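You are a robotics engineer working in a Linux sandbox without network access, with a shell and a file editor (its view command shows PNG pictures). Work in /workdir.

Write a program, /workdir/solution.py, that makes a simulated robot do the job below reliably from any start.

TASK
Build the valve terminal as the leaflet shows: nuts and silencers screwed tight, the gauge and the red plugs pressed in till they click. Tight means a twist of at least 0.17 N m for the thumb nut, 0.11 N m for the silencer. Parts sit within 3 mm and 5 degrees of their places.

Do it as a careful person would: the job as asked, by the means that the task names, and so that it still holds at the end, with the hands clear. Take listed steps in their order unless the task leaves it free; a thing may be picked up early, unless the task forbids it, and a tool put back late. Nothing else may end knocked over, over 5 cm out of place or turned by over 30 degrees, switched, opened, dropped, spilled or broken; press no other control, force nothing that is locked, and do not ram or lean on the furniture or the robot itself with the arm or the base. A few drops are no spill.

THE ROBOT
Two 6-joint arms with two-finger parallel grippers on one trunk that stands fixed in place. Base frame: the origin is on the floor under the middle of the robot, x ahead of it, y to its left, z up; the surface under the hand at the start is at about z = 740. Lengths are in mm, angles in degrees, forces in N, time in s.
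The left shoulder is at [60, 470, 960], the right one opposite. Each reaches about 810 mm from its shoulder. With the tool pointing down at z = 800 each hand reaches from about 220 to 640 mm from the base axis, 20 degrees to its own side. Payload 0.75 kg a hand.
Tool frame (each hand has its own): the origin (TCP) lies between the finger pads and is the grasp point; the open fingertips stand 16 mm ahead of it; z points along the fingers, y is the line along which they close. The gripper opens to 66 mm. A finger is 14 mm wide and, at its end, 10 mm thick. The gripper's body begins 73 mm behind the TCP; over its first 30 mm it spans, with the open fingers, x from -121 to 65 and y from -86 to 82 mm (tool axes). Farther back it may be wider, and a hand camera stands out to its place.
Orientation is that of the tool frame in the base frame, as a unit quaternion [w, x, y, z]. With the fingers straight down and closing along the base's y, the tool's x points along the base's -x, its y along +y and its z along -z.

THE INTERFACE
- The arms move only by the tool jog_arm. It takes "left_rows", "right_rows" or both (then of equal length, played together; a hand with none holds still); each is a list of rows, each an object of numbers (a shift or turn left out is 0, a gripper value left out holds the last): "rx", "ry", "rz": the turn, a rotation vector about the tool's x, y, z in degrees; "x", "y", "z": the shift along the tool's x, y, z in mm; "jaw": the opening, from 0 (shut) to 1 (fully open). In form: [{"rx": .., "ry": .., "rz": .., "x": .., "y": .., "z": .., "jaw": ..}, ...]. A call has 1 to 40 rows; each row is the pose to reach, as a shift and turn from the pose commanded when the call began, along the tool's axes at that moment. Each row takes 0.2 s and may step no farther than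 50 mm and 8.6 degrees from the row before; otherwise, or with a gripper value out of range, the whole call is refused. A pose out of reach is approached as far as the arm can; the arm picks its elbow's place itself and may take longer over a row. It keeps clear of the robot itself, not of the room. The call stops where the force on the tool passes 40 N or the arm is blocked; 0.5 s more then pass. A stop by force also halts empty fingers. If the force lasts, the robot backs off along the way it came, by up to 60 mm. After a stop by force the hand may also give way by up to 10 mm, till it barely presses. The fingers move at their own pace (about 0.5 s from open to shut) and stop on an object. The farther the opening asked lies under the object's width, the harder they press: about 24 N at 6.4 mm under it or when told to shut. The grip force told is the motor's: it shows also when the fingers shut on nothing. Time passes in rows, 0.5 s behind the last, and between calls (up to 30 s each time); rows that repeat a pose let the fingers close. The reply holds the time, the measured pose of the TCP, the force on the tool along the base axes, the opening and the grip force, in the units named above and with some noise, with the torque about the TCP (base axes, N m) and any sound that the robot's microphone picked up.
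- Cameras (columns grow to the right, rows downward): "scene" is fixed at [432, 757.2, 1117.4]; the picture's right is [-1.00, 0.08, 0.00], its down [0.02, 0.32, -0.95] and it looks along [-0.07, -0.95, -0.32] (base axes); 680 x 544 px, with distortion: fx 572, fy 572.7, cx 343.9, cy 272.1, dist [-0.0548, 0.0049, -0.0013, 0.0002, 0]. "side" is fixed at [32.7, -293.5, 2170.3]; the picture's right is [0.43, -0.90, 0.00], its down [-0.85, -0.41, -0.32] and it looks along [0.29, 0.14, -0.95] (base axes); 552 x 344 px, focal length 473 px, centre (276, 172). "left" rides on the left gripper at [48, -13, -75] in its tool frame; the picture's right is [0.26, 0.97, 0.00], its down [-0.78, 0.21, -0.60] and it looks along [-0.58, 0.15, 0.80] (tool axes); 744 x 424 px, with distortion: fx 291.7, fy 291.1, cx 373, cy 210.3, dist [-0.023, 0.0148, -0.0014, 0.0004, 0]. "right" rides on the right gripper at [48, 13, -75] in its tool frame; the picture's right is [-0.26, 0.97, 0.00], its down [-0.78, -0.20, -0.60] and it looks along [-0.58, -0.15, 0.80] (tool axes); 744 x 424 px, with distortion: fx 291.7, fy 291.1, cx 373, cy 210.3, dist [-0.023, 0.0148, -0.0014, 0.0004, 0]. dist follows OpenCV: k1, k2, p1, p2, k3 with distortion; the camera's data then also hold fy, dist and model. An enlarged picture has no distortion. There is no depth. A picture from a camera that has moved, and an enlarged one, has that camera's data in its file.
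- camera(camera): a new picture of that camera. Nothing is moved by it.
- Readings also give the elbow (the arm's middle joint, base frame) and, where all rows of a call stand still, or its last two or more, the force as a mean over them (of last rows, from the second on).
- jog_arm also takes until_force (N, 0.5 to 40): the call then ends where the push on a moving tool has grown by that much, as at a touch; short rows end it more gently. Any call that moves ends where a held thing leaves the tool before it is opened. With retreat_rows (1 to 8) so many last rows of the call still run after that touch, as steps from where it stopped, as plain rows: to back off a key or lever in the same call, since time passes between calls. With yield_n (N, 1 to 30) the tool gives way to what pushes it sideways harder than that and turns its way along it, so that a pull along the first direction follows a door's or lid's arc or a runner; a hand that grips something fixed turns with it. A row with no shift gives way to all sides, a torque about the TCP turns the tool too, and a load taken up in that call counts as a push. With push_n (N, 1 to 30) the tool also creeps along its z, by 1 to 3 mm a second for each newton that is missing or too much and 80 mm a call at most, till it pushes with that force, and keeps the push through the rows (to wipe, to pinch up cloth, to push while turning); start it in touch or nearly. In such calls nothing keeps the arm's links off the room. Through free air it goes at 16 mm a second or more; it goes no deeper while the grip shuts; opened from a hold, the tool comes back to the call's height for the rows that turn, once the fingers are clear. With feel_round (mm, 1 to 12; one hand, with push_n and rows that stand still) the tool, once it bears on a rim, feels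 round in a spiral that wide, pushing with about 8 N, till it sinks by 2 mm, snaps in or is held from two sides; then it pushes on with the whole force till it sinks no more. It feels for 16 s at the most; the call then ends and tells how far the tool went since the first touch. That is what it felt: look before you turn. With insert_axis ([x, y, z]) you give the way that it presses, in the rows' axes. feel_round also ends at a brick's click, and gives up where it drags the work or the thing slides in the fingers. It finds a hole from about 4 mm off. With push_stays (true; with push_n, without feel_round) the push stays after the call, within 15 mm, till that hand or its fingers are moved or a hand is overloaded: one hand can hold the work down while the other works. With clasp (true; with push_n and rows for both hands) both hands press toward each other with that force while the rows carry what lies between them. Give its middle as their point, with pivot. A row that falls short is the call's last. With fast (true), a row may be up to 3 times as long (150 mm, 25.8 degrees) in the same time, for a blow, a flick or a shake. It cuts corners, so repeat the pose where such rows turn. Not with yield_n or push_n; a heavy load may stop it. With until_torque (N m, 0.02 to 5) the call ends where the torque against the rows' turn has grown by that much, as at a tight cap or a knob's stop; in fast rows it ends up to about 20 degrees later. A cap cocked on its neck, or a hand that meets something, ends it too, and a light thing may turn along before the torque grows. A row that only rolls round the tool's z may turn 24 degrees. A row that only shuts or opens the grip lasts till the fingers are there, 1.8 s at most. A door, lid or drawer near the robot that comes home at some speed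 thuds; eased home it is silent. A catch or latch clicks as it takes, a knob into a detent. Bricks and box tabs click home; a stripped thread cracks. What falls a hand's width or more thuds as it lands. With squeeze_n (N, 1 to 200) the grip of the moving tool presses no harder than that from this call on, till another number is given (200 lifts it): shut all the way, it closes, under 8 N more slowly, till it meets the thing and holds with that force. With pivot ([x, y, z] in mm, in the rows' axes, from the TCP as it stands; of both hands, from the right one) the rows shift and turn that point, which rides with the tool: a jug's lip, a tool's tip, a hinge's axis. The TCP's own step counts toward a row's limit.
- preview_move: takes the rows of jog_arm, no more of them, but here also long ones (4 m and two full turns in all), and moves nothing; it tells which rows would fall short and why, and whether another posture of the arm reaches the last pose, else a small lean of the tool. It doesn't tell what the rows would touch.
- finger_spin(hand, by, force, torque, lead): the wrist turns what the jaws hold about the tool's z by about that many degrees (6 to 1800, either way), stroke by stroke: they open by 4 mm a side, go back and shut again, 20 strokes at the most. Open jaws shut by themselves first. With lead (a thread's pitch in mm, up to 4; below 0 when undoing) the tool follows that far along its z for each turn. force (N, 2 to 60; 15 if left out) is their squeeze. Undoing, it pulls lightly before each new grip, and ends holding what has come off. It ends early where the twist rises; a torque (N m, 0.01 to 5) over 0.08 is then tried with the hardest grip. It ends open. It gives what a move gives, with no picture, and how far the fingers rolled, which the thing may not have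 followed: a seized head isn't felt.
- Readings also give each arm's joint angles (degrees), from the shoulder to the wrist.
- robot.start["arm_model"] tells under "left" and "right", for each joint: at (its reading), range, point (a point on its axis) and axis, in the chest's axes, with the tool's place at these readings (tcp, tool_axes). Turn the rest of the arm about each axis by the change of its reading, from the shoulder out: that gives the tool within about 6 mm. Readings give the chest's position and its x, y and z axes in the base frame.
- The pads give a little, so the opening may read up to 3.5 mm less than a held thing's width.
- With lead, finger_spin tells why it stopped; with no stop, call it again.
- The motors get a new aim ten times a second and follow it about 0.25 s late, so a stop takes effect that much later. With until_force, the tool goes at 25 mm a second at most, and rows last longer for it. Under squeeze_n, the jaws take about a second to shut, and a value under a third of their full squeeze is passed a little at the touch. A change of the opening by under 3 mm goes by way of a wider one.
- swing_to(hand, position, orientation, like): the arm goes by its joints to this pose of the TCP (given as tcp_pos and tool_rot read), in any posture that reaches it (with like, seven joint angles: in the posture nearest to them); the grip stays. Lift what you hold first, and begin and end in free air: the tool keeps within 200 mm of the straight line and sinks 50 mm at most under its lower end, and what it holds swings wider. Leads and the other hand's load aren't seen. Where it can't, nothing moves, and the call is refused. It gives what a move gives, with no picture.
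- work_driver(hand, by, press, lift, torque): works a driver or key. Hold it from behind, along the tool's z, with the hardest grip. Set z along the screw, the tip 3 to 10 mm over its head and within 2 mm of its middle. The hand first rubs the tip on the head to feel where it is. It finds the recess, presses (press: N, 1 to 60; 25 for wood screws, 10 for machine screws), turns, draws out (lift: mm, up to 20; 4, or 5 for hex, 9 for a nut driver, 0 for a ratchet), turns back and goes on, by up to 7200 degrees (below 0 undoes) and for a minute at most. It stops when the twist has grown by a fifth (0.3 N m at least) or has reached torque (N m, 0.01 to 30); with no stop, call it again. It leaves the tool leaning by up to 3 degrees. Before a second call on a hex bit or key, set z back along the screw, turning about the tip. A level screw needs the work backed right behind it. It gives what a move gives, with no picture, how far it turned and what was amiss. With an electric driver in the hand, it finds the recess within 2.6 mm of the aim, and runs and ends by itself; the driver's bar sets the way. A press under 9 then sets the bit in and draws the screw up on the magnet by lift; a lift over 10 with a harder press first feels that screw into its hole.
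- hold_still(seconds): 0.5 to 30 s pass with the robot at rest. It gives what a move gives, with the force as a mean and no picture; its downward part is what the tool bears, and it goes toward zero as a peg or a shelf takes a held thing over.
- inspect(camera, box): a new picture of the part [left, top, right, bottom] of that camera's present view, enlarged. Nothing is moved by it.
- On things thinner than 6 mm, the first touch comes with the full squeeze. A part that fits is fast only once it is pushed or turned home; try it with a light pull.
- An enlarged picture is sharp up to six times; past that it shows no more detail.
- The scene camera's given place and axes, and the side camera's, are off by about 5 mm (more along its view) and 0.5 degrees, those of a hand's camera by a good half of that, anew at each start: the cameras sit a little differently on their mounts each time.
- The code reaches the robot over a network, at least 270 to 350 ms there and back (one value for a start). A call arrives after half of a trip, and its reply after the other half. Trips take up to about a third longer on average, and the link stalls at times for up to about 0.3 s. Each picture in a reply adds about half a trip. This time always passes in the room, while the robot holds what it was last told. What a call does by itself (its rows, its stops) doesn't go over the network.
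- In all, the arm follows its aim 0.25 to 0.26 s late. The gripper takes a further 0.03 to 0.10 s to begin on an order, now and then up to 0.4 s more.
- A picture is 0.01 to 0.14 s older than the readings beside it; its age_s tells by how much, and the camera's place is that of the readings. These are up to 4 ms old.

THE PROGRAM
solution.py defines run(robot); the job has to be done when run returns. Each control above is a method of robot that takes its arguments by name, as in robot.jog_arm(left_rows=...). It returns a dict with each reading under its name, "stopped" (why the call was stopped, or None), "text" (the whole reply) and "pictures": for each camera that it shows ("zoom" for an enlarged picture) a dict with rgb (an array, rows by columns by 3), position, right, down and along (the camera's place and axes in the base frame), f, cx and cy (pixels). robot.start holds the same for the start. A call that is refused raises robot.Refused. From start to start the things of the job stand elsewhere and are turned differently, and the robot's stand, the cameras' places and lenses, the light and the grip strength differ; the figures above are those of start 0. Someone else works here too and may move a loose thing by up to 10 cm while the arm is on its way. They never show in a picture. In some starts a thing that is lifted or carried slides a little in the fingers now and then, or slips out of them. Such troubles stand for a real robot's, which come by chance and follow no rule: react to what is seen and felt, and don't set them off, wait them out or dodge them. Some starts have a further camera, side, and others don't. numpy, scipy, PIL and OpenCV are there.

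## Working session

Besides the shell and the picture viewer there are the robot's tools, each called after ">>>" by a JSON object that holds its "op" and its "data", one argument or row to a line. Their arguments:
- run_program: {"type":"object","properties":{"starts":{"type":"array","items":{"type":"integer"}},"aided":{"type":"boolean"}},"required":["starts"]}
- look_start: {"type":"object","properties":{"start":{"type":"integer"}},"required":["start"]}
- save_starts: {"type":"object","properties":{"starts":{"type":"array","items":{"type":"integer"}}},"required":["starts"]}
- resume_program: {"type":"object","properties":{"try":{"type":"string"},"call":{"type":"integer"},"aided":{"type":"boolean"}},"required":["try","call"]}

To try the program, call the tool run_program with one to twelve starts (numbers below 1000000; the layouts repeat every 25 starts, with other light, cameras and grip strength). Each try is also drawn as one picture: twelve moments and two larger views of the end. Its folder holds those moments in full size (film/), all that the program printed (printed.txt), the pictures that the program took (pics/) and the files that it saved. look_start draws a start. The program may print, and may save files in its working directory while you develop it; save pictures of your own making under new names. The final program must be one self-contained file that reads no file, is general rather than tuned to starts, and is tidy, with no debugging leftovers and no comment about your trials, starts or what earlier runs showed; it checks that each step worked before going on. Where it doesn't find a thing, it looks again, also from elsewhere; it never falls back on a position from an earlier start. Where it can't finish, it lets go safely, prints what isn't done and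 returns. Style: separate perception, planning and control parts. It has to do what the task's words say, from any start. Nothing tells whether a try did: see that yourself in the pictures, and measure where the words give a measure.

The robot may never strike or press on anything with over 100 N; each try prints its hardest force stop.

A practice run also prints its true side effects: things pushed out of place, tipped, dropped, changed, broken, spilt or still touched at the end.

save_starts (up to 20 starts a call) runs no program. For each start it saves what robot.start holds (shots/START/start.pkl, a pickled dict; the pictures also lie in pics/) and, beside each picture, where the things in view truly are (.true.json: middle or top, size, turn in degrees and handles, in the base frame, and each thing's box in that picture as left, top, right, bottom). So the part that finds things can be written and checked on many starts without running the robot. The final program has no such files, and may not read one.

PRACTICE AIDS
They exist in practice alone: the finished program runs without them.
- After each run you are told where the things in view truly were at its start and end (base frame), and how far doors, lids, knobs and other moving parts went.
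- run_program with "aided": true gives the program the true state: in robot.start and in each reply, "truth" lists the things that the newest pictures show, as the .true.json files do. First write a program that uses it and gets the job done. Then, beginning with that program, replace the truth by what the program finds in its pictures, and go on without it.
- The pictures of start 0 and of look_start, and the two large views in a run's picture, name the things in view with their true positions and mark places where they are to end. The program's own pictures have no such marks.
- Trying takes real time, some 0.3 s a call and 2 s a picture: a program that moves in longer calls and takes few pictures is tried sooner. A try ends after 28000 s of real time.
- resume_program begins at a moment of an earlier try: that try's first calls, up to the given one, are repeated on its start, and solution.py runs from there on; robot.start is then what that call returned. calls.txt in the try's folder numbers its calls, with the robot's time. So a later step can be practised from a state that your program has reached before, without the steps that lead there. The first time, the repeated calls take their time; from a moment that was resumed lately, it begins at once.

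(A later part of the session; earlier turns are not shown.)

```bash
cd /workdir && cat src/44_world.py src/50_plan.py
```

```text
# ======================================================================================
# Perception: what is known of the table
# ======================================================================================

@dataclass(eq=False)
class Part:
    kind: Kind
    frame: np.ndarray

    @property
    def middle(self):
        return apply(self.frame, self.kind.shape.middle)

    @property
    def is_upright(self):
        return self.frame[2, 2] > 0.9


class World:
    """The station, the leaflet and the loose parts.

    `seated` tells for each step whose part is in place how far above its seat it stands. `turned_home` holds the
    steps whose parts have been screwed down, and `fast` those whose parts have clicked in or been found tight.
    `failed_picks` are the poses in which a hand has not got hold of a part."""

    def __init__(self, calibration):
        self.calibration = calibration
        self.leaflet = None
        self.loose = []
        self.seated = {}
        self.turned_home = set()
        self.fast = set()
        self.failed_picks = []

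    @property
    def station(self):
        return self.calibration.station

    def fixtures(self, without=None):
        return ([Body(shape, self.station) for shape in (MANIFOLD, BENCH) if shape is not without]
                + [Body(step.kind.shape, self.station @ raised(step.seat, height))
                   for step, height in self.seated.items() if step is not without])

    def bodies(self, without=None):
        """All that is known, save one shape, seated step or loose part."""
        return (self.fixtures(without) + ([] if self.leaflet is None else [Body(LEAFLET, self.leaflet)])
                + [Body(part.kind.shape, part.frame) for part in self.loose if part is not without])

    def wanted(self, kind):
        """How many parts of this kind should still lie about."""
        return sum(step.kind is kind and step not in self.seated for step in STEPS)

    def loose_of(self, kind):
        return [part for part in self.loose if part.kind is kind]

    def astray(self, step):
        """The loose parts of the step's kind that lie on its seat, though not as they should."""
        seat = apply(self.station @ step.seat, step.kind.shape.middle)
        return [part for part in self.loose_of(step.kind) if np.linalg.norm((part.middle - seat)[:2]) < 13]

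    def expect_seated(self, step):
        """Takes the step's part to be in place till a look tells otherwise."""
        self.loose = [part for part in self.loose if part not in self.astray(step)]
        self.seated.setdefault(step, step.start_height)

    def see_height(self, step, height):
        """A picture is less exact than a count of turns, so it overrules only one that is clearly wrong."""
        if step.thread and abs(height - self.seated[step]) > 2.5:
            self.seated[step] = float(np.clip(height - 0.5, 0, step.start_height))

    def unseat(self, step, offset):
        """The step's part is not in place: it lies at that pose in the seat's frame, or (None) somewhere else."""
        del self.seated[step]
        self.turned_home.discard(step)
        self.fast.discard(step)
        if offset is not None:
            self.loose.append(Part(step.kind, self.station @ step.seat @ offset))

    def is_done(self, step):
        return step in self.seated and (step.fixing == "set" or step in self.fast)

    def neighbour(self, part):
        """The loose part that lies closest to this one's middle, if any lies near enough to be in a hand's way."""
        gaps = {other: np.linalg.norm(apply(other.frame, skin(other.kind.shape.solids, 12)) - part.middle, axis=1).min()
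                for other in self.loose if other is not part}
        return min((other for other in gaps if gaps[other] < 75), key=gaps.get, default=None)

    def levels_under(self, eye, ray):
        """The heights of the level faces on which a thing may rest that is seen along the ray."""
        levels = []
        for solid in MANIFOLD.solids[:2] + BENCH.solids[::-1]:
            level = apply(self.station, solid.top[0])[2]
            point = apply(inverse(self.station), eye + ray * (level + 12 - eye[2]) / ray[2])[:2]
            inside = min(np.min(point - solid.top[0, :2]), np.min(solid.top[2, :2] - point))
            levels += [level] * bool(inside > -3)
            if inside > 15:
                break
        return levels

    def take_stock(self, views):
        """Finds the leaflet and all loose parts anew."""
        found = find_leaflet(views, self.station)
        self.leaflet = self.leaflet if found is None else found
        if self.leaflet is not None:
            for view in views:
                view.add(Body(LEAFLET, self.leaflet), colours_known=False)
        self.loose = [Part(kind, frame) for kind in KINDS if self.wanted(kind)
                      for frame in find_parts(views, kind, self.wanted(kind), self.levels_under)]


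# ======================================================================================
# Planning: clear ways for the hands
# ======================================================================================

FINGER_POINTS = skin(FINGER_ENDS + finger_solids(0), 8)
HOUSING_POINTS = np.concatenate([lattice(box, 22) for box in HOUSING] + [lattice(WRIST, 46)])


def finger_points(opening):
    return FINGER_POINTS + np.outer(np.sign(FINGER_POINTS[:, 1]), Y) * opening / 2


class Terrain:
    """Maps of how high things stand, seen from above, with their outlines widened by three margins."""

    TIGHT, NEAR, WIDE = 1.0, 6.0, 13.0
    CORNER, SIZE = np.array([100, -900]), np.array([950, 1500])

    def __init__(self, bodies):
        pieces = [apply(body.frame, np.r_[solid.bottom, solid.top])
                  for body in bodies + [Body(DECK, np.eye(4))] for solid in body.shape.solids if not solid.painted]
        self.maps = {margin: np.full(self.SIZE[::-1], TABLE_TOP, np.float32)
                     for margin in (self.TIGHT, self.NEAR, self.WIDE)}
        for corners in sorted(pieces, key=lambda corners: corners[:, 2].max()):
            outline = cv2.convexHull(np.round(corners[:, :2] - self.CORNER).astype(np.int32))
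            for margin, heights in self.maps.items():
                cv2.fillConvexPoly(heights, outline, corners[:, 2].max())
                cv2.polylines(heights, [outline], True, corners[:, 2].max(), int(2 * margin))

    def height(self, points, margin):
        x, y = (np.clip(points[..., axis] + (0.5 - self.CORNER[axis]), 0, self.SIZE[axis] - 1).astype(int)
                for axis in (0, 1))
        return self.maps[margin][y, x]

    def gap(self, points, margin):
        """How high above the terrain the lowest point of each set stays."""
        return np.min(points[..., 2] - self.height(points, margin), axis=-1)

    def lift(self, points):
        """How far each set of points must rise to pass over all that is known, and over any part that has been moved."""
        return 24 - np.minimum(self.gap(points, self.WIDE), points[..., 2].min(-1) - TABLE_TOP - 36)

    def crowding(self, tools, opening, give=0.0):
        """A cost for each pose of a hand that comes down from above; infinite where it would touch something."""
        costs = np.full(len(tools), np.inf)
        for first in range(0, len(tools), 2000):
            chosen = np.arange(first, min(first + 2000, len(tools)))
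            chosen = chosen[self.gap(apply(tools[chosen], HOUSING_POINTS), self.WIDE) > 6 - give]
            fingers = apply(tools[chosen], finger_points(opening))
            costs[chosen] = np.where(self.gap(fingers, self.TIGHT) > -give,
                                     np.clip((2.5 - self.gap(fingers, self.NEAR)) / 6, 0, 1), np.inf)
        return costs

    def free_rolls(self, tool, opening, most):
        """The first and last of the longest run of rolls, up to `most` either way, in which the hand touches nothing."""
        rolls = span(most, 3)
        is_free = np.isfinite(self.crowding(tool @ yawed(rolls), opening))
        runs = [run[free] for run, free in zip(*(np.split(values, np.nonzero(~is_free)[0]) for values in (rolls, is_free)))]
        longest = max(runs, key=len)
        return (longest[0], longest[-1]) if len(longest) else (0.0, 0.0)


def route(terrain, linkage, start, goal, points):
    """Poses of the tool from one set of joint angles to another, lifted so that `points` of it stay clear."""
    count = int(np.abs((goal - start) * [2, 2, 2, 1, 1, 0.7]).max() / 5) + 2
    tools = np.array([linkage.forward(joints) for joints in np.linspace(start, goal, count)])
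    floor = uniform_filter1d(maximum_filter1d(tools[:, 2, 3] + terrain.lift(apply(tools, points)), 9), 7)
    return raised(tools, np.maximum(floor - tools[:, 2, 3], 0))


def within_reach(calibration, hand, tool, pivot, leans, elbow):
    """The pose, leaned about the pivot toward the shoulder by the first of these angles that bends the elbow so far."""
    sideways = unit(np.cross(pivot - calibration.linkages[hand].shoulder, Z))
    tools = pose(pivot) @ turned(sideways, leans) @ moved(tool, -pivot)
    return next((tool for tool in tools if calibration.joints_for(hand, tool)[2] > elbow), tools[-1])


def view_pose(calibration, hand, target, distance, yaw, tilt):
    """A pose of the hand in which its camera sees the target above the fingers."""
    tool = hand_pose((0, 0, 0), yaw if hand == "right" else -yaw, tilt)
    tool = moved(tool, target - apply(tool @ calibration.mount(hand), distance * unit(np.array([0, -0.4, 1]))))
    return within_reach(calibration, hand, tool, target, np.arange(0, 45, 5), 35)


# ======================================================================================
# Planning: grasps, and where to set a part down when no one grasp brings it to its seat
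# ======================================================================================

@dataclass
class Grasp:
    """The tool's pose in a part's frame, and the part's width between the fingers."""
    tool: np.ndarray
    width: float

    @property
    def is_upright(self):
        return self.tool[2, 2] < -np.cos(np.radians(5))


@dataclass
class Pick:
    """How to take a part: the hand, its pose and its opening on the way down, and how the part will sit in it."""
    hand: str
    tool: np.ndarray
    opening: float
    grasp: Grasp
    cost: float

    def is_like(self, other):
        return other is not None and self.hand == other.hand and angle_between(self.tool[:3, 0], other.tool[:3, 0]) < 35


@functools.cache
def grasps_of(kind):
    """All grasps that keep the part off the housing: the tool's poses, the widths, and a cost that favours a deep hold."""
    tools, widths, costs = [], [], []
    for pinch in kind.pinches:
        closing = pose(rotation=turn_between(Y, pinch.axis))
        across = kind.is_round and pinch.axis[2] == 0
        flips = yawed(np.arange(0, 360, 15)) @ closing if across else closing @ yawed([0, 180])
        extra = np.hypot(*pinch.point[:2]) / 10 + 2 * (kind.is_round and not across)
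        for overlap, cost in ((10.0, 0.0), (5.5, 0.2), (3.6, 0.45), (1.7, 0.9), (0.2, 1.6)):
            leans = turned(Y, np.arange(0, 360, 7.5)) @ pose((0, 0, overlap - FINGERTIP))
            more = (pose(pinch.point) @ flips[:, None] @ leans).reshape(-1, 4, 4)
            tools.append(more)
            widths += [pinch.width] * len(more)
            costs += [cost + extra] * len(more)
    tools, outline = np.concatenate(tools), skin(kind.shape.solids, 12)
    in_tool = apply(np.linalg.inv(tools), outline)
    is_clear = ~np.any([np.all((in_tool > box.bottom[0] - 8) & (in_tool < box.top[2] + 8), axis=2).any(1)
                        for box in HOUSING], axis=0)
    return tools[is_clear], np.array(widths)[is_clear], np.array(costs)[is_clear]


def strain(joints, tools):
    """A cost for each posture: a stretched arm and a slanting hand are less exact."""
    _, shoulder, elbow, forearm, pitch, roll = np.abs(np.moveaxis(joints, -1, 0))
    slant = np.degrees(np.arccos(np.clip(-tools[..., 2, 2], -1, 1)))
    cost = (np.maximum(75 - elbow, 0) / 30) ** 2 + (slant / 45) ** 2 + (forearm / 90) ** 2 + (roll / 330) ** 2
    cost += np.maximum(shoulder - 64, 0) ** 2 / 10
    possible = (shoulder < 69.2) & (elbow > 26) & (elbow < 155) & (forearm < 90) & (abs(pitch - 66) < 50) & (roll < 160)
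    return np.where(possible, cost, np.inf)


class Plan:
    """The cheapest chain of picks and placings that brings a loose part to its step's seat.

    `places` are the poses in which the part may be let go, the seats first, and `to_go` is what it costs from there.
    Without a step, any free place will do that lies away from the part `away_from`."""

    STOP_COST = 2.5
    SEAT_WEIGHT = 3.0
    SLANTED_SCREW_COST = 0.9
    FAILURE_COST = 2.0
    PICK_ROOM, SEAT_ROOM = 16.0, 8.0

    def __init__(self, world, part, step, away_from=None):
        self.part, self.step, self.kind, self.away_from = part, step, part.kind, away_from
        self.calibration, self.station, self.failed_picks = world.calibration, world.station, world.failed_picks
        self.terrain = Terrain(world.bodies(without=part))
        self.grasps, self.widths, self.grasp_costs = grasps_of(self.kind)
        self._link_places()

    def correct(self, frame):
        """Takes note of the part's true pose; one that turns out not to stand upright needs more kinds of stop."""
        was_upright, self.part.frame = self.part.is_upright, frame
        if was_upright and not self.part.is_upright:
            self._link_places()

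    def _link_places(self):
        seats, step = np.zeros((0, 4, 4)), self.step
        if step is not None:
            seats = self.station @ step.seat @ yawed(np.arange(0, 360, self.kind.alike or 15))
        self.seats = len(seats)
        self.places = np.concatenate([seats, self._stops(self.station)])
        self.to_go = np.where((np.arange(len(self.places)) < self.seats) | (step is None), 0.0, np.inf)
        costs = self._place_costs(self.grasps, self.widths) + self.grasp_costs / 2
        for _ in range(4):
            self.onward = np.min(costs + self.to_go[:, None], axis=1)
            self.to_go = np.minimum(self.to_go, self.STOP_COST + np.min(costs + self.onward[:, None], axis=(0, 2)))

    def _stops(self, station):
        """Free poses on the mat, at spots that are handy for the left hand, for the right one and for both."""
        spots = apply(station, grid(np.arange(MAT_X[0] + 45, 300, 15), np.arange(-520, MAT_Y[1] - 60, 15),
                                    [-MANIFOLD_HEIGHT]))
        room = np.concatenate([circle(radius, 0) for radius in np.arange(5, min(self.kind.shape.radius, 25) + 18, 10)])
        spots = spots[self.terrain.gap(spots[:, None] + room, Terrain.WIDE) > -2]
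        if self.away_from is not None:
            spots = spots[np.linalg.norm(spots - self.away_from.frame[:3, 3], axis=1) > self.away_from.kind.shape.radius + 90]
        left, right = (np.linalg.norm((spots - linkage.shoulder)[:, :2], axis=1)
                       for linkage in self.calibration.linkages.values())
        detour = np.linalg.norm(spots - station[:3, 3], axis=1) / 4
        rests = [rest for rest in self.kind.rests() if rest[2, 2] > self.part.frame[2, 2] - 0.45]
        frames = (yawed(np.arange(0, 360, 30))[:, None] @ rests).reshape(-1, 4, 4)
        outline, stops = skin(self.kind.shape.solids, 12), []
        for awkwardness in (np.abs(left - 430) + detour, np.abs(right - 430) + detour, np.maximum(left, right)):
            taken = []
            for spot in spots[np.argsort(awkwardness)]:
                if all(np.linalg.norm(spot - other) > 55 for other in taken):
                    points = apply(moved(frames, spot), outline)
                    on_mat = apply(inverse(station), points)[..., 0].min(1) > MAT_X[0] - 0.25 * self.kind.shape.radius
                    free = on_mat & (self.terrain.height(points, Terrain.WIDE).max(1) < spot[2] + 2)
                    stops += list(moved(frames[free], spot))
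                    taken += [spot] * int(free.any())
                    if len(taken) == 2:
                        break
        return np.reshape(stops, (-1, 4, 4))

    def _costs(self, frames, grasps, openings, slant, give=0.0, approach=0.0):
        """Costs by hand, frame and grasp of the hand coming there from `approach` above, slanting by at most so much."""
        costs = np.full((len(HANDS), len(frames), len(grasps)), np.inf)
        upright = frames[:, 2, :3] @ grasps[:, :3, 2].T < -np.cos(np.radians(slant))
        level = np.abs(frames[:, 2, :3] @ grasps[:, :3, 1].T) < 0.13 + 0.1 * give
        for opening in np.unique(openings):
            frame, grasp = np.nonzero(upright & level & (openings == opening))
            tools = frames[frame] @ grasps[grasp]
            strains = np.max([[strain(self.calibration.joints_for(hand, raised(tools, height)), tools) for hand in HANDS]
                              for height in {0.0, approach}], axis=0)
            reached = np.isfinite(strains).any(0)
            strains[:, reached] += self.terrain.crowding(tools[reached], min(opening, FULL_OPENING), give)
            costs[:, frame, grasp] = strains
        return costs

    def _place_costs(self, grasps, widths, give=0.0):
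        stops, step = self._costs(self.places[self.seats:], grasps, widths + self.PICK_ROOM, 58, give), self.step
        if step is None:
            return stops
        seats = self._costs(self.places[:self.seats], grasps, widths + self.SEAT_ROOM, step.slant + 2 * give, give,
                            step.entry + 25)
        if step.thread:
            seats += self.SLANTED_SCREW_COST * np.array([not Grasp(tool, 0).is_upright for tool in grasps])
        return np.concatenate([seats * self.SEAT_WEIGHT, stops], axis=1)

    def _poses_when_held(self):
        """Where the part may be once the fingers have shut, each with the least opening and a cost.

        A round part on its head is the same at any turn. A long part that is out of reach as it lies is taken
        askew: the closing fingers turn it and rake it in."""
        frame = self.part.frame
        for yaw in range(0, 360, 15) if self.kind.is_round and frame[2, 2] < -0.9 else (0,):
            yield frame @ yawed(yaw), 0.0, 0.0
        if self.kind.is_round or not self.part.is_upright:
            return
        middle, outline = self.part.middle, skin(self.kind.shape.solids, 12)
        narrow = self.kind.pinches[0]
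        for size, side, rake in itertools.product((0, 10, 20, 30, 40), (1, -1), (0, 1, -1)):
            sine, cosine = np.sin(np.radians(size)), np.cos(np.radians(size))
            spare = FULL_OPENING / 2 - (narrow.width / 2 + 18 * sine) / cosine - 5
            shift = rake * spare * about(Z, side * size) @ frame[:3, :3] @ narrow.axis
            sweep = pose(middle + np.linspace(0 * Z, shift, 12)) @ yawed(np.linspace(0, side * size, 12)) @ moved(frame, -middle)
            if spare > 0 and self.terrain.gap(apply(sweep[3:], outline), Terrain.NEAR).min() > -3:
                yield sweep[-1], FULL_OPENING, 1.5 + size / 10 + abs(rake) / 2

    def pick(self, hands_now):
        """The best way to take the part, or None. `hands_now` gives the pose in which each hand is."""
        best = None
        for frame, opening, cost in self._poses_when_held():
            if best is not None and best.cost < cost + 3:
                continue
            openings = np.clip(self.widths + self.PICK_ROOM, opening, FULL_OPENING)
            costs = cost + self._costs(frame[None], self.grasps, openings, 58)[:, 0] + self.onward + self.grasp_costs / 2
            if opening:
                costs[:, self.widths != self.widths[0]] = np.inf
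            tools = frame @ self.grasps
            costs += np.radians([turns_from(hands_now[hand], tools) for hand in HANDS]) / 8
            for failed in self.failed_picks:
                is_near = np.linalg.norm(tools[:, :3, 3] - failed[:3, 3], axis=1) < 25
                costs += self.FAILURE_COST * (is_near & (turns_from(failed, tools) < 20))
            index, grasp = np.unravel_index(costs.argmin(), costs.shape)
            if costs[index, grasp] < (np.inf if best is None else best.cost):
                best = Pick(HANDS[index], tools[grasp], openings[grasp], Grasp(self.grasps[grasp], self.widths[grasp]),
                            costs[index, grasp])
        return best

    def place(self, hand, grasp):
        """Where to bring the part as it is held now, and whether that is its seat; None when nowhere will do."""
        costs = self._place_costs(grasp.tool[None], np.array([grasp.width]), give=1.5)[HANDS.index(hand), :, 0]
        index = np.argmin(costs + np.minimum(self.to_go, 100))
        return (self.places[index], index < self.seats) if np.isfinite(costs[index]) else (None, False)

    def anywhere(self, hand, grasp):
        """A pose low over a free spot for a part that is held in a way in which it can't be stood up."""
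        tools = hand_pose(self.places[self.seats:, :3, 3])
        points = np.r_[apply(inverse(grasp.tool), skin(self.kind.shape.solids, 12)), finger_points(grasp.width)]
        rise = -self.terrain.gap(apply(tools, points), Terrain.NEAR)
        tools = raised(tools, rise)
        costs = np.minimum(strain(self.calibration.joints_for(hand, tools), tools), 100) + rise
        return tools[costs.argmin()] @ inverse(grasp.tool)


@dataclass
class Strokes:
    """How a hand screws a part: its pose when the part is home and the wrist unrolled, and its free range of roll."""
    tool: np.ndarray
    opening: float
    first: float
    last: float

    ROOM, MOST_ROLL = 14.0, 162.0

    @classmethod
    def plan(cls, world, hand, step):
        calibration = world.calibration
        tips = apply(world.station @ step.seat, (0, 0, step.thread.hold))
        tool = within_reach(calibration, hand, hand_pose(tips + FINGERTIP * Z), tips + 4 * Z, np.arange(6), 47)
        tool = tool @ yawed(-calibration.joints_for(hand, tool)[5] * calibration.linkages[hand].sense[5])
        opening, terrain = step.kind.pinches[0].width + cls.ROOM, Terrain(world.bodies(without=step))
        runs = [terrain.free_rolls(raised(tool, -spare), opening + 2.5 * spare, cls.MOST_ROLL) for spare in (2, 1, 0, -2)]
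        return cls(tool, opening, *next((run for run in runs if run[1] - run[0] > 60), (-45.0, 45.0)))
```

```bash
cd /workdir && cat src/80_job.py; cat tmp/plan.py
```

```text
# ======================================================================================
# The job
# ======================================================================================

class Job:
    """`doubtful` are the seats to look at after a trouble, and `is_stale` tells that loose parts may have moved."""

    STATION_VIEWS = ((340, 20, 0), (240, 70, 10), (230, -30, -10), (230, 45, 30), (200, 110, 0),
                     (300, -10, 15), (280, 90, -10), (260, 0, -15), (320, 45, 10))
    TABLE_VIEWS = {"left": ((350, 150, 0, -20), (400, 150, 0, -10), (450, 300, -30, -20)),
                   "right": ((250, 0, 0, -10), (400, -225, 60, -10), (400, -300, 0, -20), (400, -375, 60, -20),
                             (500, -375, 60, -20), (350, -525, 0, -20))}
    VIEW_CHANGES = ((0, 0, 0, 0), (-30, 40, -45, 12), (30, -40, 40, 8))
    ATTEMPTS, MOST_STOPS = 12, 4

    def __init__(self, robot):
        self.world = World(Calibration(robot.start))
        self.hands = {name: Hand(robot, name, self.world) for name in HANDS}
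        self.doubtful = []
        self.is_stale = True

    def _use(self, name):
        """That hand, once the other is out of its way."""
        for hand in self.hands.values():
            if hand.name != name:
                hand.park()
        return self.hands[name]

    def _use_nearer(self, point):
        return self._use(min(HANDS, key=lambda name: np.linalg.norm(self.hands[name].arm.linkage.shoulder - point)))

    def _use_for(self, step):
        return self._use_nearer((self.world.station @ step.seat)[:3, 3])

    def _calibrate(self):
        """Finds the station, and from several views of it learns where each hand truly is."""
        calibration = self.world.calibration
        for hand in self.hands.values():
            hand.arm.swing(hand.arm.joints_for(Hand.PARKING[hand.name]))
        for name in HANDS[::-1]:
            hand = self._use(name)
            for view in self.STATION_VIEWS:
                target = apply(self.world.station, (-30 if calibration.sightings else -60, 0, 0))
                hand.move_to(view_pose(calibration, name, target, *view), FULL_OPENING)
                hand.eye.shoot()
                hand.eye.station()
                if calibration.knows(name) == 5:
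                    break
            if calibration.knows(name) < 3:
                raise Trouble(f"the {name} camera does not find the manifold")
        note("calibration", calibration.values.reshape(5, 6))

    def _survey(self, kind):
        """Looks the table over, and again from elsewhere while no part of that kind is found."""
        for change in self.VIEW_CHANGES:
            views = []
            for name, places in self.TABLE_VIEWS.items():
                hand = self._use(name)
                for x, y, yaw, tilt in np.add(places, change):
                    hand.move_to(hand_pose((x, y, 1010), yaw, tilt), FULL_OPENING)
                    views.append(hand.eye.view())
            self.world.take_stock(views)
            note("stock", [(part.kind.name, *part.middle.round().tolist()) for part in self.world.loose])
            if self.world.loose_of(kind):
                self.is_stale = False
                return
        raise Trouble(f"no {kind.name} is to be seen")

    def _best_pick(self, plan):
        return plan.pick({name: hand.arm.tool for name, hand in self.hands.items()})

    def _take(self, plan):
        """Looks at the plan's part from near by and picks it up; returns the hand that holds it."""
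        part, pick, sunk = plan.part, self._best_pick(plan), 0.0
        for _ in range(3):
            frame = (self._use(pick.hand) if pick else self._use_nearer(part.middle)).look_at(part, pick)
            sunk = min(0.0, part.kind.shape.lowest(frame) - TABLE_TOP)
            note("seen", part.kind.name, pose_twist(inverse(part.frame) @ frame), sunk)
            plan.correct(raised(frame, -sunk))
            before, pick = pick, self._best_pick(plan)
            if pick is None or pick.is_like(before):
                break
        if pick is None:
            raise Trouble(f"the {part.kind.name} can't be grasped where it lies")
        note("pick", pick.hand, pick.cost, pose_twist(pick.grasp.tool), pick.grasp.width, pick.opening, pick.tool[:3, 3], pick.tool[:3, 2])
        hand = self._use(pick.hand)
        hand.pick_up(part, pick, raised(pick.tool, sunk))
        return hand

    def _bring(self, plan):
        """Moves the plan's part to where the plan ends, by way of stops if need be."""
        for _ in range(self.MOST_STOPS + 1):
            hand = self._take(plan)
            frame, is_seat = plan.place(hand.name, hand.grasp)
            if frame is None:
                raise Trouble(f"there is no place for the {plan.kind.name} as it is held")
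            if is_seat:
                self.doubtful = [plan.step] + ([] if BAR_STEP in self.world.seated else list(self.world.seated))
                hand.install(plan.step, inverse(plan.station) @ frame)
                return self._check(plan.step, hand)
            hand.set_down(frame)
            if plan.step is None:
                return
        raise Trouble(f"the {plan.kind.name} does not come to its seat")

    def _fill(self, step):
        """Brings the handiest part into the step's seat; a neighbour that bars all grasps is first put aside."""
        world = self.world
        if not world.astray(step) and (self.is_stale or not world.loose_of(step.kind)):
            self._survey(step.kind)
        plans = [Plan(world, part, step) for part in world.astray(step) or world.loose_of(step.kind)]
        costs = [getattr(self._best_pick(plan), "cost", np.inf) for plan in plans]
        plan = plans[int(np.argmin(costs))]
        if np.isinf(min(costs)) and world.neighbour(plan.part):
            self._bring(Plan(world, world.neighbour(plan.part), None, away_from=plan.part))
            plan = Plan(world, plan.part, step)
        self._bring(plan)
        note("DONE", step)

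    def _check(self, step, hand=None):
        """Makes sure by a look that the step's part sits right."""
        (hand or self._use_for(step)).check_seat(step)
        if step not in self.world.seated:
            self.doubtful = [other for other in self.doubtful if other is not step]
            raise Trouble(f"{step} does not sit right")
        self.doubtful = []

    def _turn(self, step, work):
        """Does one piece of screwing on the step's part, lets go and looks at it; returns what the work does."""
        hand, self.doubtful = self._use_for(step), [step]
        result = work(Screwing(hand, step))
        hand.let_go(Strokes.ROOM)
        self._check(step, hand)
        return result

    def _tighten(self, step):
        world = self.world
        if step in world.turned_home:
            return
        is_tight = self._turn(step, Screwing.tighten)
        if world.seated[step] > 0:
            if step is NUT_STEPS[-1]:
                world.turned_home.discard(NUT_STEPS[0])
                world.fast.discard(NUT_STEPS[0])
                self._turn(NUT_STEPS[0], Screwing.loosen)
            raise Trouble(f"{step} has not come down to its seat")
        world.turned_home.add(step)
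        if is_tight:
            world.fast.add(step)
        note("TIGHT", step, is_tight)

    def _clamp(self):
        """Tightens the nuts only when both are nearly home, since one alone would lever the bar up."""
        first, second = NUT_STEPS
        if first not in self.world.turned_home:
            for _ in range(3):
                if self.world.seated[first] > Screwing.WAITING_HEIGHT + 0.5:
                    self._turn(first, Screwing.run_near)
            self._turn(second, Screwing.run_home_and_ease)
        self._tighten(first)
        self._tighten(second)

    def _complete(self, step):
        """Does what is left to do of the step."""
        if step not in self.world.seated:
            self._fill(step)
        if step is NUT_STEPS[-1]:
            self._clamp()
        elif step in SILENCER_STEPS:
            self._tighten(step)

    def _review(self):
        """After a trouble: empties the hands, and finds out what is in the seats that they have been at."""
        self.is_stale = True
        for hand in self.hands.values():
            hand.get_free()
        while self.doubtful:
            self._use_for(self.doubtful[0]).check_seat(self.doubtful[0])
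            del self.doubtful[0]

    def _insist(self, step, then_check):
        """Completes all steps up to this one and looks at some earlier ones again, starting afresh after any trouble."""
        for attempt in range(self.ATTEMPTS):
            try:
                if attempt:
                    self._review()
                for due in STEPS[:STEPS.index(step) + 1]:
                    self._complete(due)
                for earlier in then_check:
                    self._check(earlier)
                return
            except Trouble as trouble:
                print(f"Trouble with {step}: {trouble}.")
                note("TROUBLE", step, trouble)
        raise Trouble(f"{self.ATTEMPTS} attempts at {step} have failed")

    def build(self):
        self._calibrate()
        checks = {VALVE_STEPS[-1]: VALVE_STEPS[:-1], PLUG_STEPS[-1]: [GAUGE_STEP, PLUG_STEPS[0]]}
        for step in STEPS:
            self._insist(step, checks.get(step, ()))

    def finish(self):
        """Leaves the hands empty and clear, and tells what isn't done."""
        for hand in sorted(self.hands.values(), key=lambda hand: hand.part is None):
            for _ in range(3):
                try:
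                    hand.get_free()
                    hand.park()
                    break
                except Trouble as trouble:
                    print(f"Trouble while clearing up: {trouble}.")
        for step in STEPS:
            if not self.world.is_done(step):
                print(f"Not done: {step}" + (" is in place but was not found fast." if step in self.world.seated else "."))
        if all(map(self.world.is_done, STEPS)):
            print("The valve terminal is built.")


def job(robot):
    job = Job(robot)
    try:
        job.build()
    except Trouble as trouble:
        print(f"Stopped: {trouble}.")
    job.finish()
import glob,sys
exec(''.join(open(f).read() for f in sorted(glob.glob('src/[1-5]*.py')))+open('exp/dev.py').read()+open('exp/data.py').read())
NAMES={'clamp bar':BAR,'thumb nut':NUT,'silencer':SILENCER,'blanking plug':PLUG,'pressure gauge':GAUGE}
LAY=pickle.load(open('tmp/lay.pkl','rb')); S=pickle.load(open('shots/0/start.pkl','rb'))
ST=pickle.load(open('tmp/stations.pkl','rb'))
def world(k):
    C=Calibration(S); C.AHEAD=pose([*ST[k][0][:2,3],776]); W=World(C); W.leaflet=ST[k][1]
    for i,t in enumerate(LAY[k][:13]):
        kind=[BLUE_VALVE,GREEN_VALVE,BLANK,BLUE_VALVE,ORANGE_VALVE][i] if i<5 else NAMES[t['name']]
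        W.loose.append(Part(kind,pose([*t['centre'][:2],round(t['foot_top_z'][0])+(3 if t['tilt']>45 and kind is PLUG else 0) if t['tilt']<45 or kind is PLUG else 740])@yawed(t['yaw']+90)@kind.rests()[int(t['tilt']>45)]))
    return W
def desc(W,h,T):
    q=W.calibration.linkages[h].backward(T); return '%s%d/e%d'%(h[0].upper(),angle_between(T[:3,2],-Z),q[2])
if __name__=='__main__':
  print(len(FINGER_POINTS),len(HOUSING_POINTS))
  for k in map(int,sys.argv[1:]):
    W=world(k); out=[]; t0=time.time(); now={h:hand_pose((0,0,0)) for h in HANDS}
    for step in STEPS:
        parts=[p for p in W.loose if p.kind is step.kind]; part=parts[0]; s=''
        for n in range(5):
            P=Plan(W,part,step); pk=P.pick(now)
            if pk is None: s+=' NONE'; break
            sk=pose_twist(inverse(part.frame)@pk.tool@inverse(pk.grasp.tool)); rk=np.linalg.norm(sk[:2]); sk=sk[5]
            if n==0: s+='%.0f'%pk.cost
            s+=' '+desc(W,pk.hand,pk.tool)+('~%d'%round(sk) if abs(sk)>1 else '')+('r' if rk>3 else '')
            fr,seat=P.place(pk.hand,pk.grasp); s+='>'+desc(W,pk.hand,fr@pk.grasp.tool)[1:]
            if seat: break
            part.frame=fr
        if step.thread:
            h=min(HANDS,key=lambda h:np.linalg.norm(W.calibration.linkages[h].shoulder-(W.station@step.seat)[:3,3])); W.loose.remove(part); st=Strokes.plan(W,h,step); W.loose.append(part)
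            if st.last-st.first<320: out.append('win%s %d..%d'%(step.where.split()[2],st.first,st.last))
        W.loose.remove(part); W.seated[step]=0
        if not s.split(' ')[0].isdigit() or int(s.split(' ')[0])>7 or step is NUT_STEPS[0]: out.append(step.kind.name.split()[0][:3]+' '+s)
    print(k,'%.0fs'%(time.time()-t0),' | '.join(out),flush=True)
```

```bash
cd /workdir && cat src/60_arm.py
```

```text
# ======================================================================================
# Control: one arm, whose joints rest short of their aim by their friction
# ======================================================================================

class Trouble(Exception):
    """Something did not go as planned."""


def quaternion(rotation):
    x, y, z, w = Rotation.from_matrix(rotation).as_quat()
    return [float(w), float(x), float(y), float(z)]


class Arm:
    """`aim` is what the joints were last told, `joints` what they read, and `tool` is where the hand truly is.

    `way` is the direction in which each joint last moved, and `heard` gathers the sounds picked up."""

    RUN_UP = np.array([0.4, 0.7, 0.8, 0.8, 0.8, 0.8])
    STIFFNESS = np.array([1.5, 4.6, 4.0, 0.25, 0.65, 0.25])
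    MOST_SHOULDER = 69.8
    LIGHT_PUSH = 1.5
    REFUSED = "refused"
    CENTRE = np.zeros(3)

    def __init__(self, robot, hand, calibration):
        self.robot, self.hand, self.calibration = robot, hand, calibration
        self.linkage = calibration.linkages[hand]
        self.heard = ""
        self.free_twists = [0.07] * 3
        self._read(robot.start)
        self.aim = self.joints
        self.way = np.ones(6)

    def _read(self, reply):
        coarse = np.delete(reply[self.hand + "_joint angles"], 2)
        fine = self.linkage.backward(read_pose(reply, self.hand), coarse)
        self.joints = coarse if np.abs(fine - coarse).max() > 1 else fine
        self.opening = reply[self.hand + "_gripper_width"]
        self.is_squeezing = reply[self.hand + "_finger_force"] > 5
        self.torque = np.array(reply[self.hand + "_wrist_torque"])
        self.heard += str(reply.get("heard") or "")

    @property
    def tool(self):
        return self.calibration.tool(self.hand, self.joints)

    def joints_for(self, tools):
        return self.calibration.joints_for(self.hand, tools)

    @property
    def roll(self):
        """The wrist's reading, counted in the way that tightens a screw."""
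        return self.joints[5] * self.linkage.sense[5]

    def roll_for(self, tool):
        return self.joints_for(tool)[5] * self.linkage.sense[5]

    @property
    def twist(self):
        """The torque against tightening, the wrist's own friction included."""
        return -self.torque @ self.tool[:3, 2]

    @property
    def friction(self):
        """The twist that shows when the wrist rolls against nothing."""
        return float(np.clip(np.median(self.free_twists), 0.04, 0.15))

    @property
    def has_clicked(self):
        """Whether a part has been heard to snap in, and not to pop out since."""
        return self.heard.rfind("snap") > self.heard.rfind("pop")

    def _lag(self, way, joints):
        """How far beyond their aim joints rest that have been rising (way 1) or falling (-1), or on average (0)."""
        reach = self.linkage.reach(joints)
        rising = np.array([-0.15, 0.002 * (reach - 330), -0.08, -0.22, -0.15, -0.2])
        falling = np.array([0.17, 0.0055 * reach, 0.8, 0.18, 0.28, 0.2])
        return (rising * (1 + way) + falling * (1 - way)) / 2

    def _within_range(self, aim):
        return np.clip(aim, [-170, -100, 16, -170, 5, -172], [170, self.MOST_SHOULDER, 172, 170, 124, 172])

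    def jog(self, rows, **options):
        """Returns why the move was stopped or refused, if it was."""
        try:
            reply = self.robot.jog_arm(**{self.hand + "_rows": rows}, **options)
        except self.robot.Refused:
            return self.REFUSED
        self._read(reply)
        return reply["stopped"]

    def _settle(self, stopped, aim):
        """Takes note of the aim with which a move ended; one that was stopped or fell short is a trouble."""
        self.aim = aim
        if stopped or np.abs(self.joints - aim).max() > 8:
            self.aim = self.joints
            self._swing_to(self.resting_aim(self.joints))
            raise Trouble(f"the {self.hand} arm did not get where it should ({stopped or 'it fell short'})")

    def _swing_to(self, aim):
        """Returns why the move was stopped or refused, if it was."""
        tool = self.linkage.forward(aim)
        try:
            reply = self.robot.swing_to(hand=self.hand, position=tool[:3, 3].tolist(),
                                        orientation=quaternion(tool[:3, :3]), like=np.insert(aim, 2, 0).tolist())
        except self.robot.Refused:
            return self.REFUSED
        self._read(reply)
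        self.aim = self.joints if reply["stopped"] else aim
        return reply["stopped"]

    def play(self, aims, opening=None):
        """Sends joint aims as rows, with more rows between those that lie far apart."""
        steps, last = [], self.aim
        for aim in map(self._within_range, aims):
            tools = [self.linkage.forward(joints) for joints in np.linspace(last, aim, 5)]
            change = 4 * np.max([np.abs(pose_twist(inverse(a) @ b)) for a, b in itertools.pairwise(tools)], axis=0)
            count = int(max(np.linalg.norm(change[:3]) / 44, np.linalg.norm(change[3:]) / 7.7,
                            np.abs(aim - last).max() / 8)) + 1
            steps += list(np.linspace(last, aim, count + 1)[1:])
            last = aim
        for first in range(0, len(steps), 40):
            back = inverse(self.linkage.forward(self.aim))
            rows = [dict(zip(("x", "y", "z", "rx", "ry", "rz"), pose_twist(back @ self.linkage.forward(aim)).tolist()))
                    for aim in steps[first:first + 40]]
            if opening is not None:
                rows[0]["jaw"] = float(np.clip(opening / FULL_OPENING, 0, 1))
            self._settle(self.jog(rows), steps[first:first + 40][-1])

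    def swing(self, aim):
        """Aims at these joint angles by the robot's own means, which is more exact than rows and makes the aim known."""
        aim = self._within_range(aim)
        stopped = self._swing_to(aim)
        if stopped == self.REFUSED:
            self.play([aim] * 2)
        else:
            self._settle(stopped, aim)

    def follow(self, path, opening=None):
        """Follows joint angles, each joint's aim leading it by its lag."""
        aims, turning_point = [], self.joints
        for joints in path:
            self.way = np.where((joints - turning_point) * self.way < -0.15, -self.way, self.way)
            turning_point = np.where((joints - turning_point) * self.way > 0, joints, turning_point)
            aims.append(joints - self._lag(self.way, joints))
        self.play(aims + aims[-1:], opening)

    def go_straight(self, tool, step=9.0):
        begin = self.tool
        change = pose_twist(inverse(begin) @ tool)
        count = int(max(np.linalg.norm(change[:3]) / step, np.linalg.norm(change[3:]) / 5)) + 1
        self.follow([self.joints_for(begin @ twist_pose(change * share)) for share in np.linspace(0, 1, count + 1)[1:]])

    def travel(self, tools, goal, opening=None):
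        """Goes straight up to the first pose, along them all and straight down to the goal."""
        if tools[0, 2, 3] > self.tool[2, 3] + 4:
            self.go_straight(tools[0])
        self.follow(self.joints_for(tools[1:]), opening)
        if tools[-1, 2, 3] > goal[2, 3] + 2:
            self.go_straight(goal)

    def _jacobian(self, tip):
        """How one degree of each joint shifts the tip (a point in the tool's frame) and turns the tool."""
        twists = self.linkage.twists(self.joints + self.calibration.offsets(self.hand))
        return adjoint(pose(-apply(self.tool, tip))) @ twists

    def arrive(self, tool, tip=CENTRE):
        """Comes to the pose with a short run-up that leaves all joints ready to go on downward.

        Waist and forearm are left ready for opposite sides, so that `steer` can go either way."""
        goal = self.joints_for(tool)
        way = np.where(self.joints_for(raised(tool, -10)) - goal < -0.05, -1.0, 1.0)
        shifts = self._jacobian(tip)[:3]
        way[:3] = -way[3] * np.sign(shifts[:, 0] @ shifts[:, 3]), 1, 1
        self.swing(goal - way * self.RUN_UP - self._lag(-way, goal))
        self.swing(goal - self._lag(way, goal))
        self.way = way
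        note("arrive", self.miss(tool, tip), self.joints - goal, self.joints - self.aim)

    def miss(self, tool, tip=CENTRE):
        """The shift of the tip and the turn that would bring the hand to the pose, in the base frame."""
        now = self.tool
        return np.r_[apply(tool, tip) - apply(now, tip), turn_vector(tool[:3, :3] @ now[:3, :3].T)]

    def height_over(self, tool, tip=CENTRE):
        return -self.miss(tool, tip)[2]

    def aside_of(self, tool, tip=CENTRE):
        return np.hypot(*self.miss(tool, tip)[:2])

    def steer(self, tool, tip, lever):
        """Steps toward a near pose without turning any joint back. An error of yaw counts as at `lever` mm."""
        weights = np.array([1, 1, 0.4, 0.5, 0.5, np.radians(max(lever, 15))])
        steps = nnls(weights[:, None] * self._jacobian(tip) * self.way, weights * self.miss(tool, tip))[0]
        self.swing(self.aim + steps * self.way)
        note("steer", self.miss(tool, tip))

    def descend(self, tool, tip=CENTRE, lever=20.0, to=0.0, give=3.0):
        """Steers down till the tip is `to` mm above its place in that pose, or till something holds it back by `give`
        mm. Returns the height that is left."""
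        height, held_back = self.height_over(tool, tip), 0.0
        for _ in range(20):
            if height < to + 0.5 or held_back > give:
                break
            wanted = max(to, height - np.clip(0.55 * (height - to), 2.2, 12))
            self.steer(raised(tool, wanted), tip, lever)
            step, height = height - wanted, self.height_over(tool, tip)
            held_back = np.clip(held_back + height - wanted, -4, np.inf if height - wanted > 0.5 * step else 0)
        return height

    def resting_aim(self, joints):
        """The aim at which the arm stays at these joint angles and presses on nothing."""
        return joints - self._lag(0, joints)

    def relax(self):
        self.swing(self.resting_aim(self.joints))

    def lean(self):
        """Gets the arm ready to sink, pressing down lightly and to no side."""
        aim = self.joints - self._lag(np.eye(6)[1], self.joints)
        self.swing(aim - np.degrees(self._jacobian(self.CENTRE)[2]) / 1000 * self.LIGHT_PUSH / self.STIFFNESS)

    def grip(self, opening):
        self.play([self.aim] * 2, opening)

    def swivel(self, axis, angle):
        """Turns the hand about the z axis of that frame, keeping whatever push it has."""
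        tools = axis @ yawed(np.linspace(0, angle, int(abs(angle) / 7) + 2)) @ inverse(axis) @ self.tool
        self.play(self.joints_for(tools) + self.aim - self.joints)

    def _rolled_aim(self, by):
        return self.aim + np.eye(6)[5] * by * self.linkage.sense[5]

    def spin(self, by, pace, until_torque=None):
        """Rolls the hand by `pace` degrees a row; returns whether the torque stopped it."""
        rows = [{"rz": float(angle)} for angle in np.linspace(0, by, int(abs(by) / pace) + 2)[1:]]
        stopped = self.jog(rows, **({"until_torque": until_torque} if until_torque else {}))
        resisted = "torque grew" in str(stopped)
        if resisted:
            self._swing_to(self.resting_aim(self.joints))
        else:
            self._settle(stopped, self._rolled_aim(by))
            if by > 0:
                self.free_twists.append(self.twist)
        return resisted

    def wrench(self, by):
        """Rolls the hand a little further, and returns the twist that it then puts on what it holds."""
        self.swing(self._rolled_aim(by))
        return self.twist - self.friction

    def feel_in(self, force):
        """Lets the robot feel round for a hole, push the part in and stay on it; returns whether it felt it go in."""
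        downward = -self.linkage.forward(self.joints)[2, :3]
        stopped = self.jog([{}] * 3, push_n=force, feel_round=4, insert_axis=downward.tolist())
        self.aim = self.joints
        self.lean()
        return "sank" in str(stopped)
```

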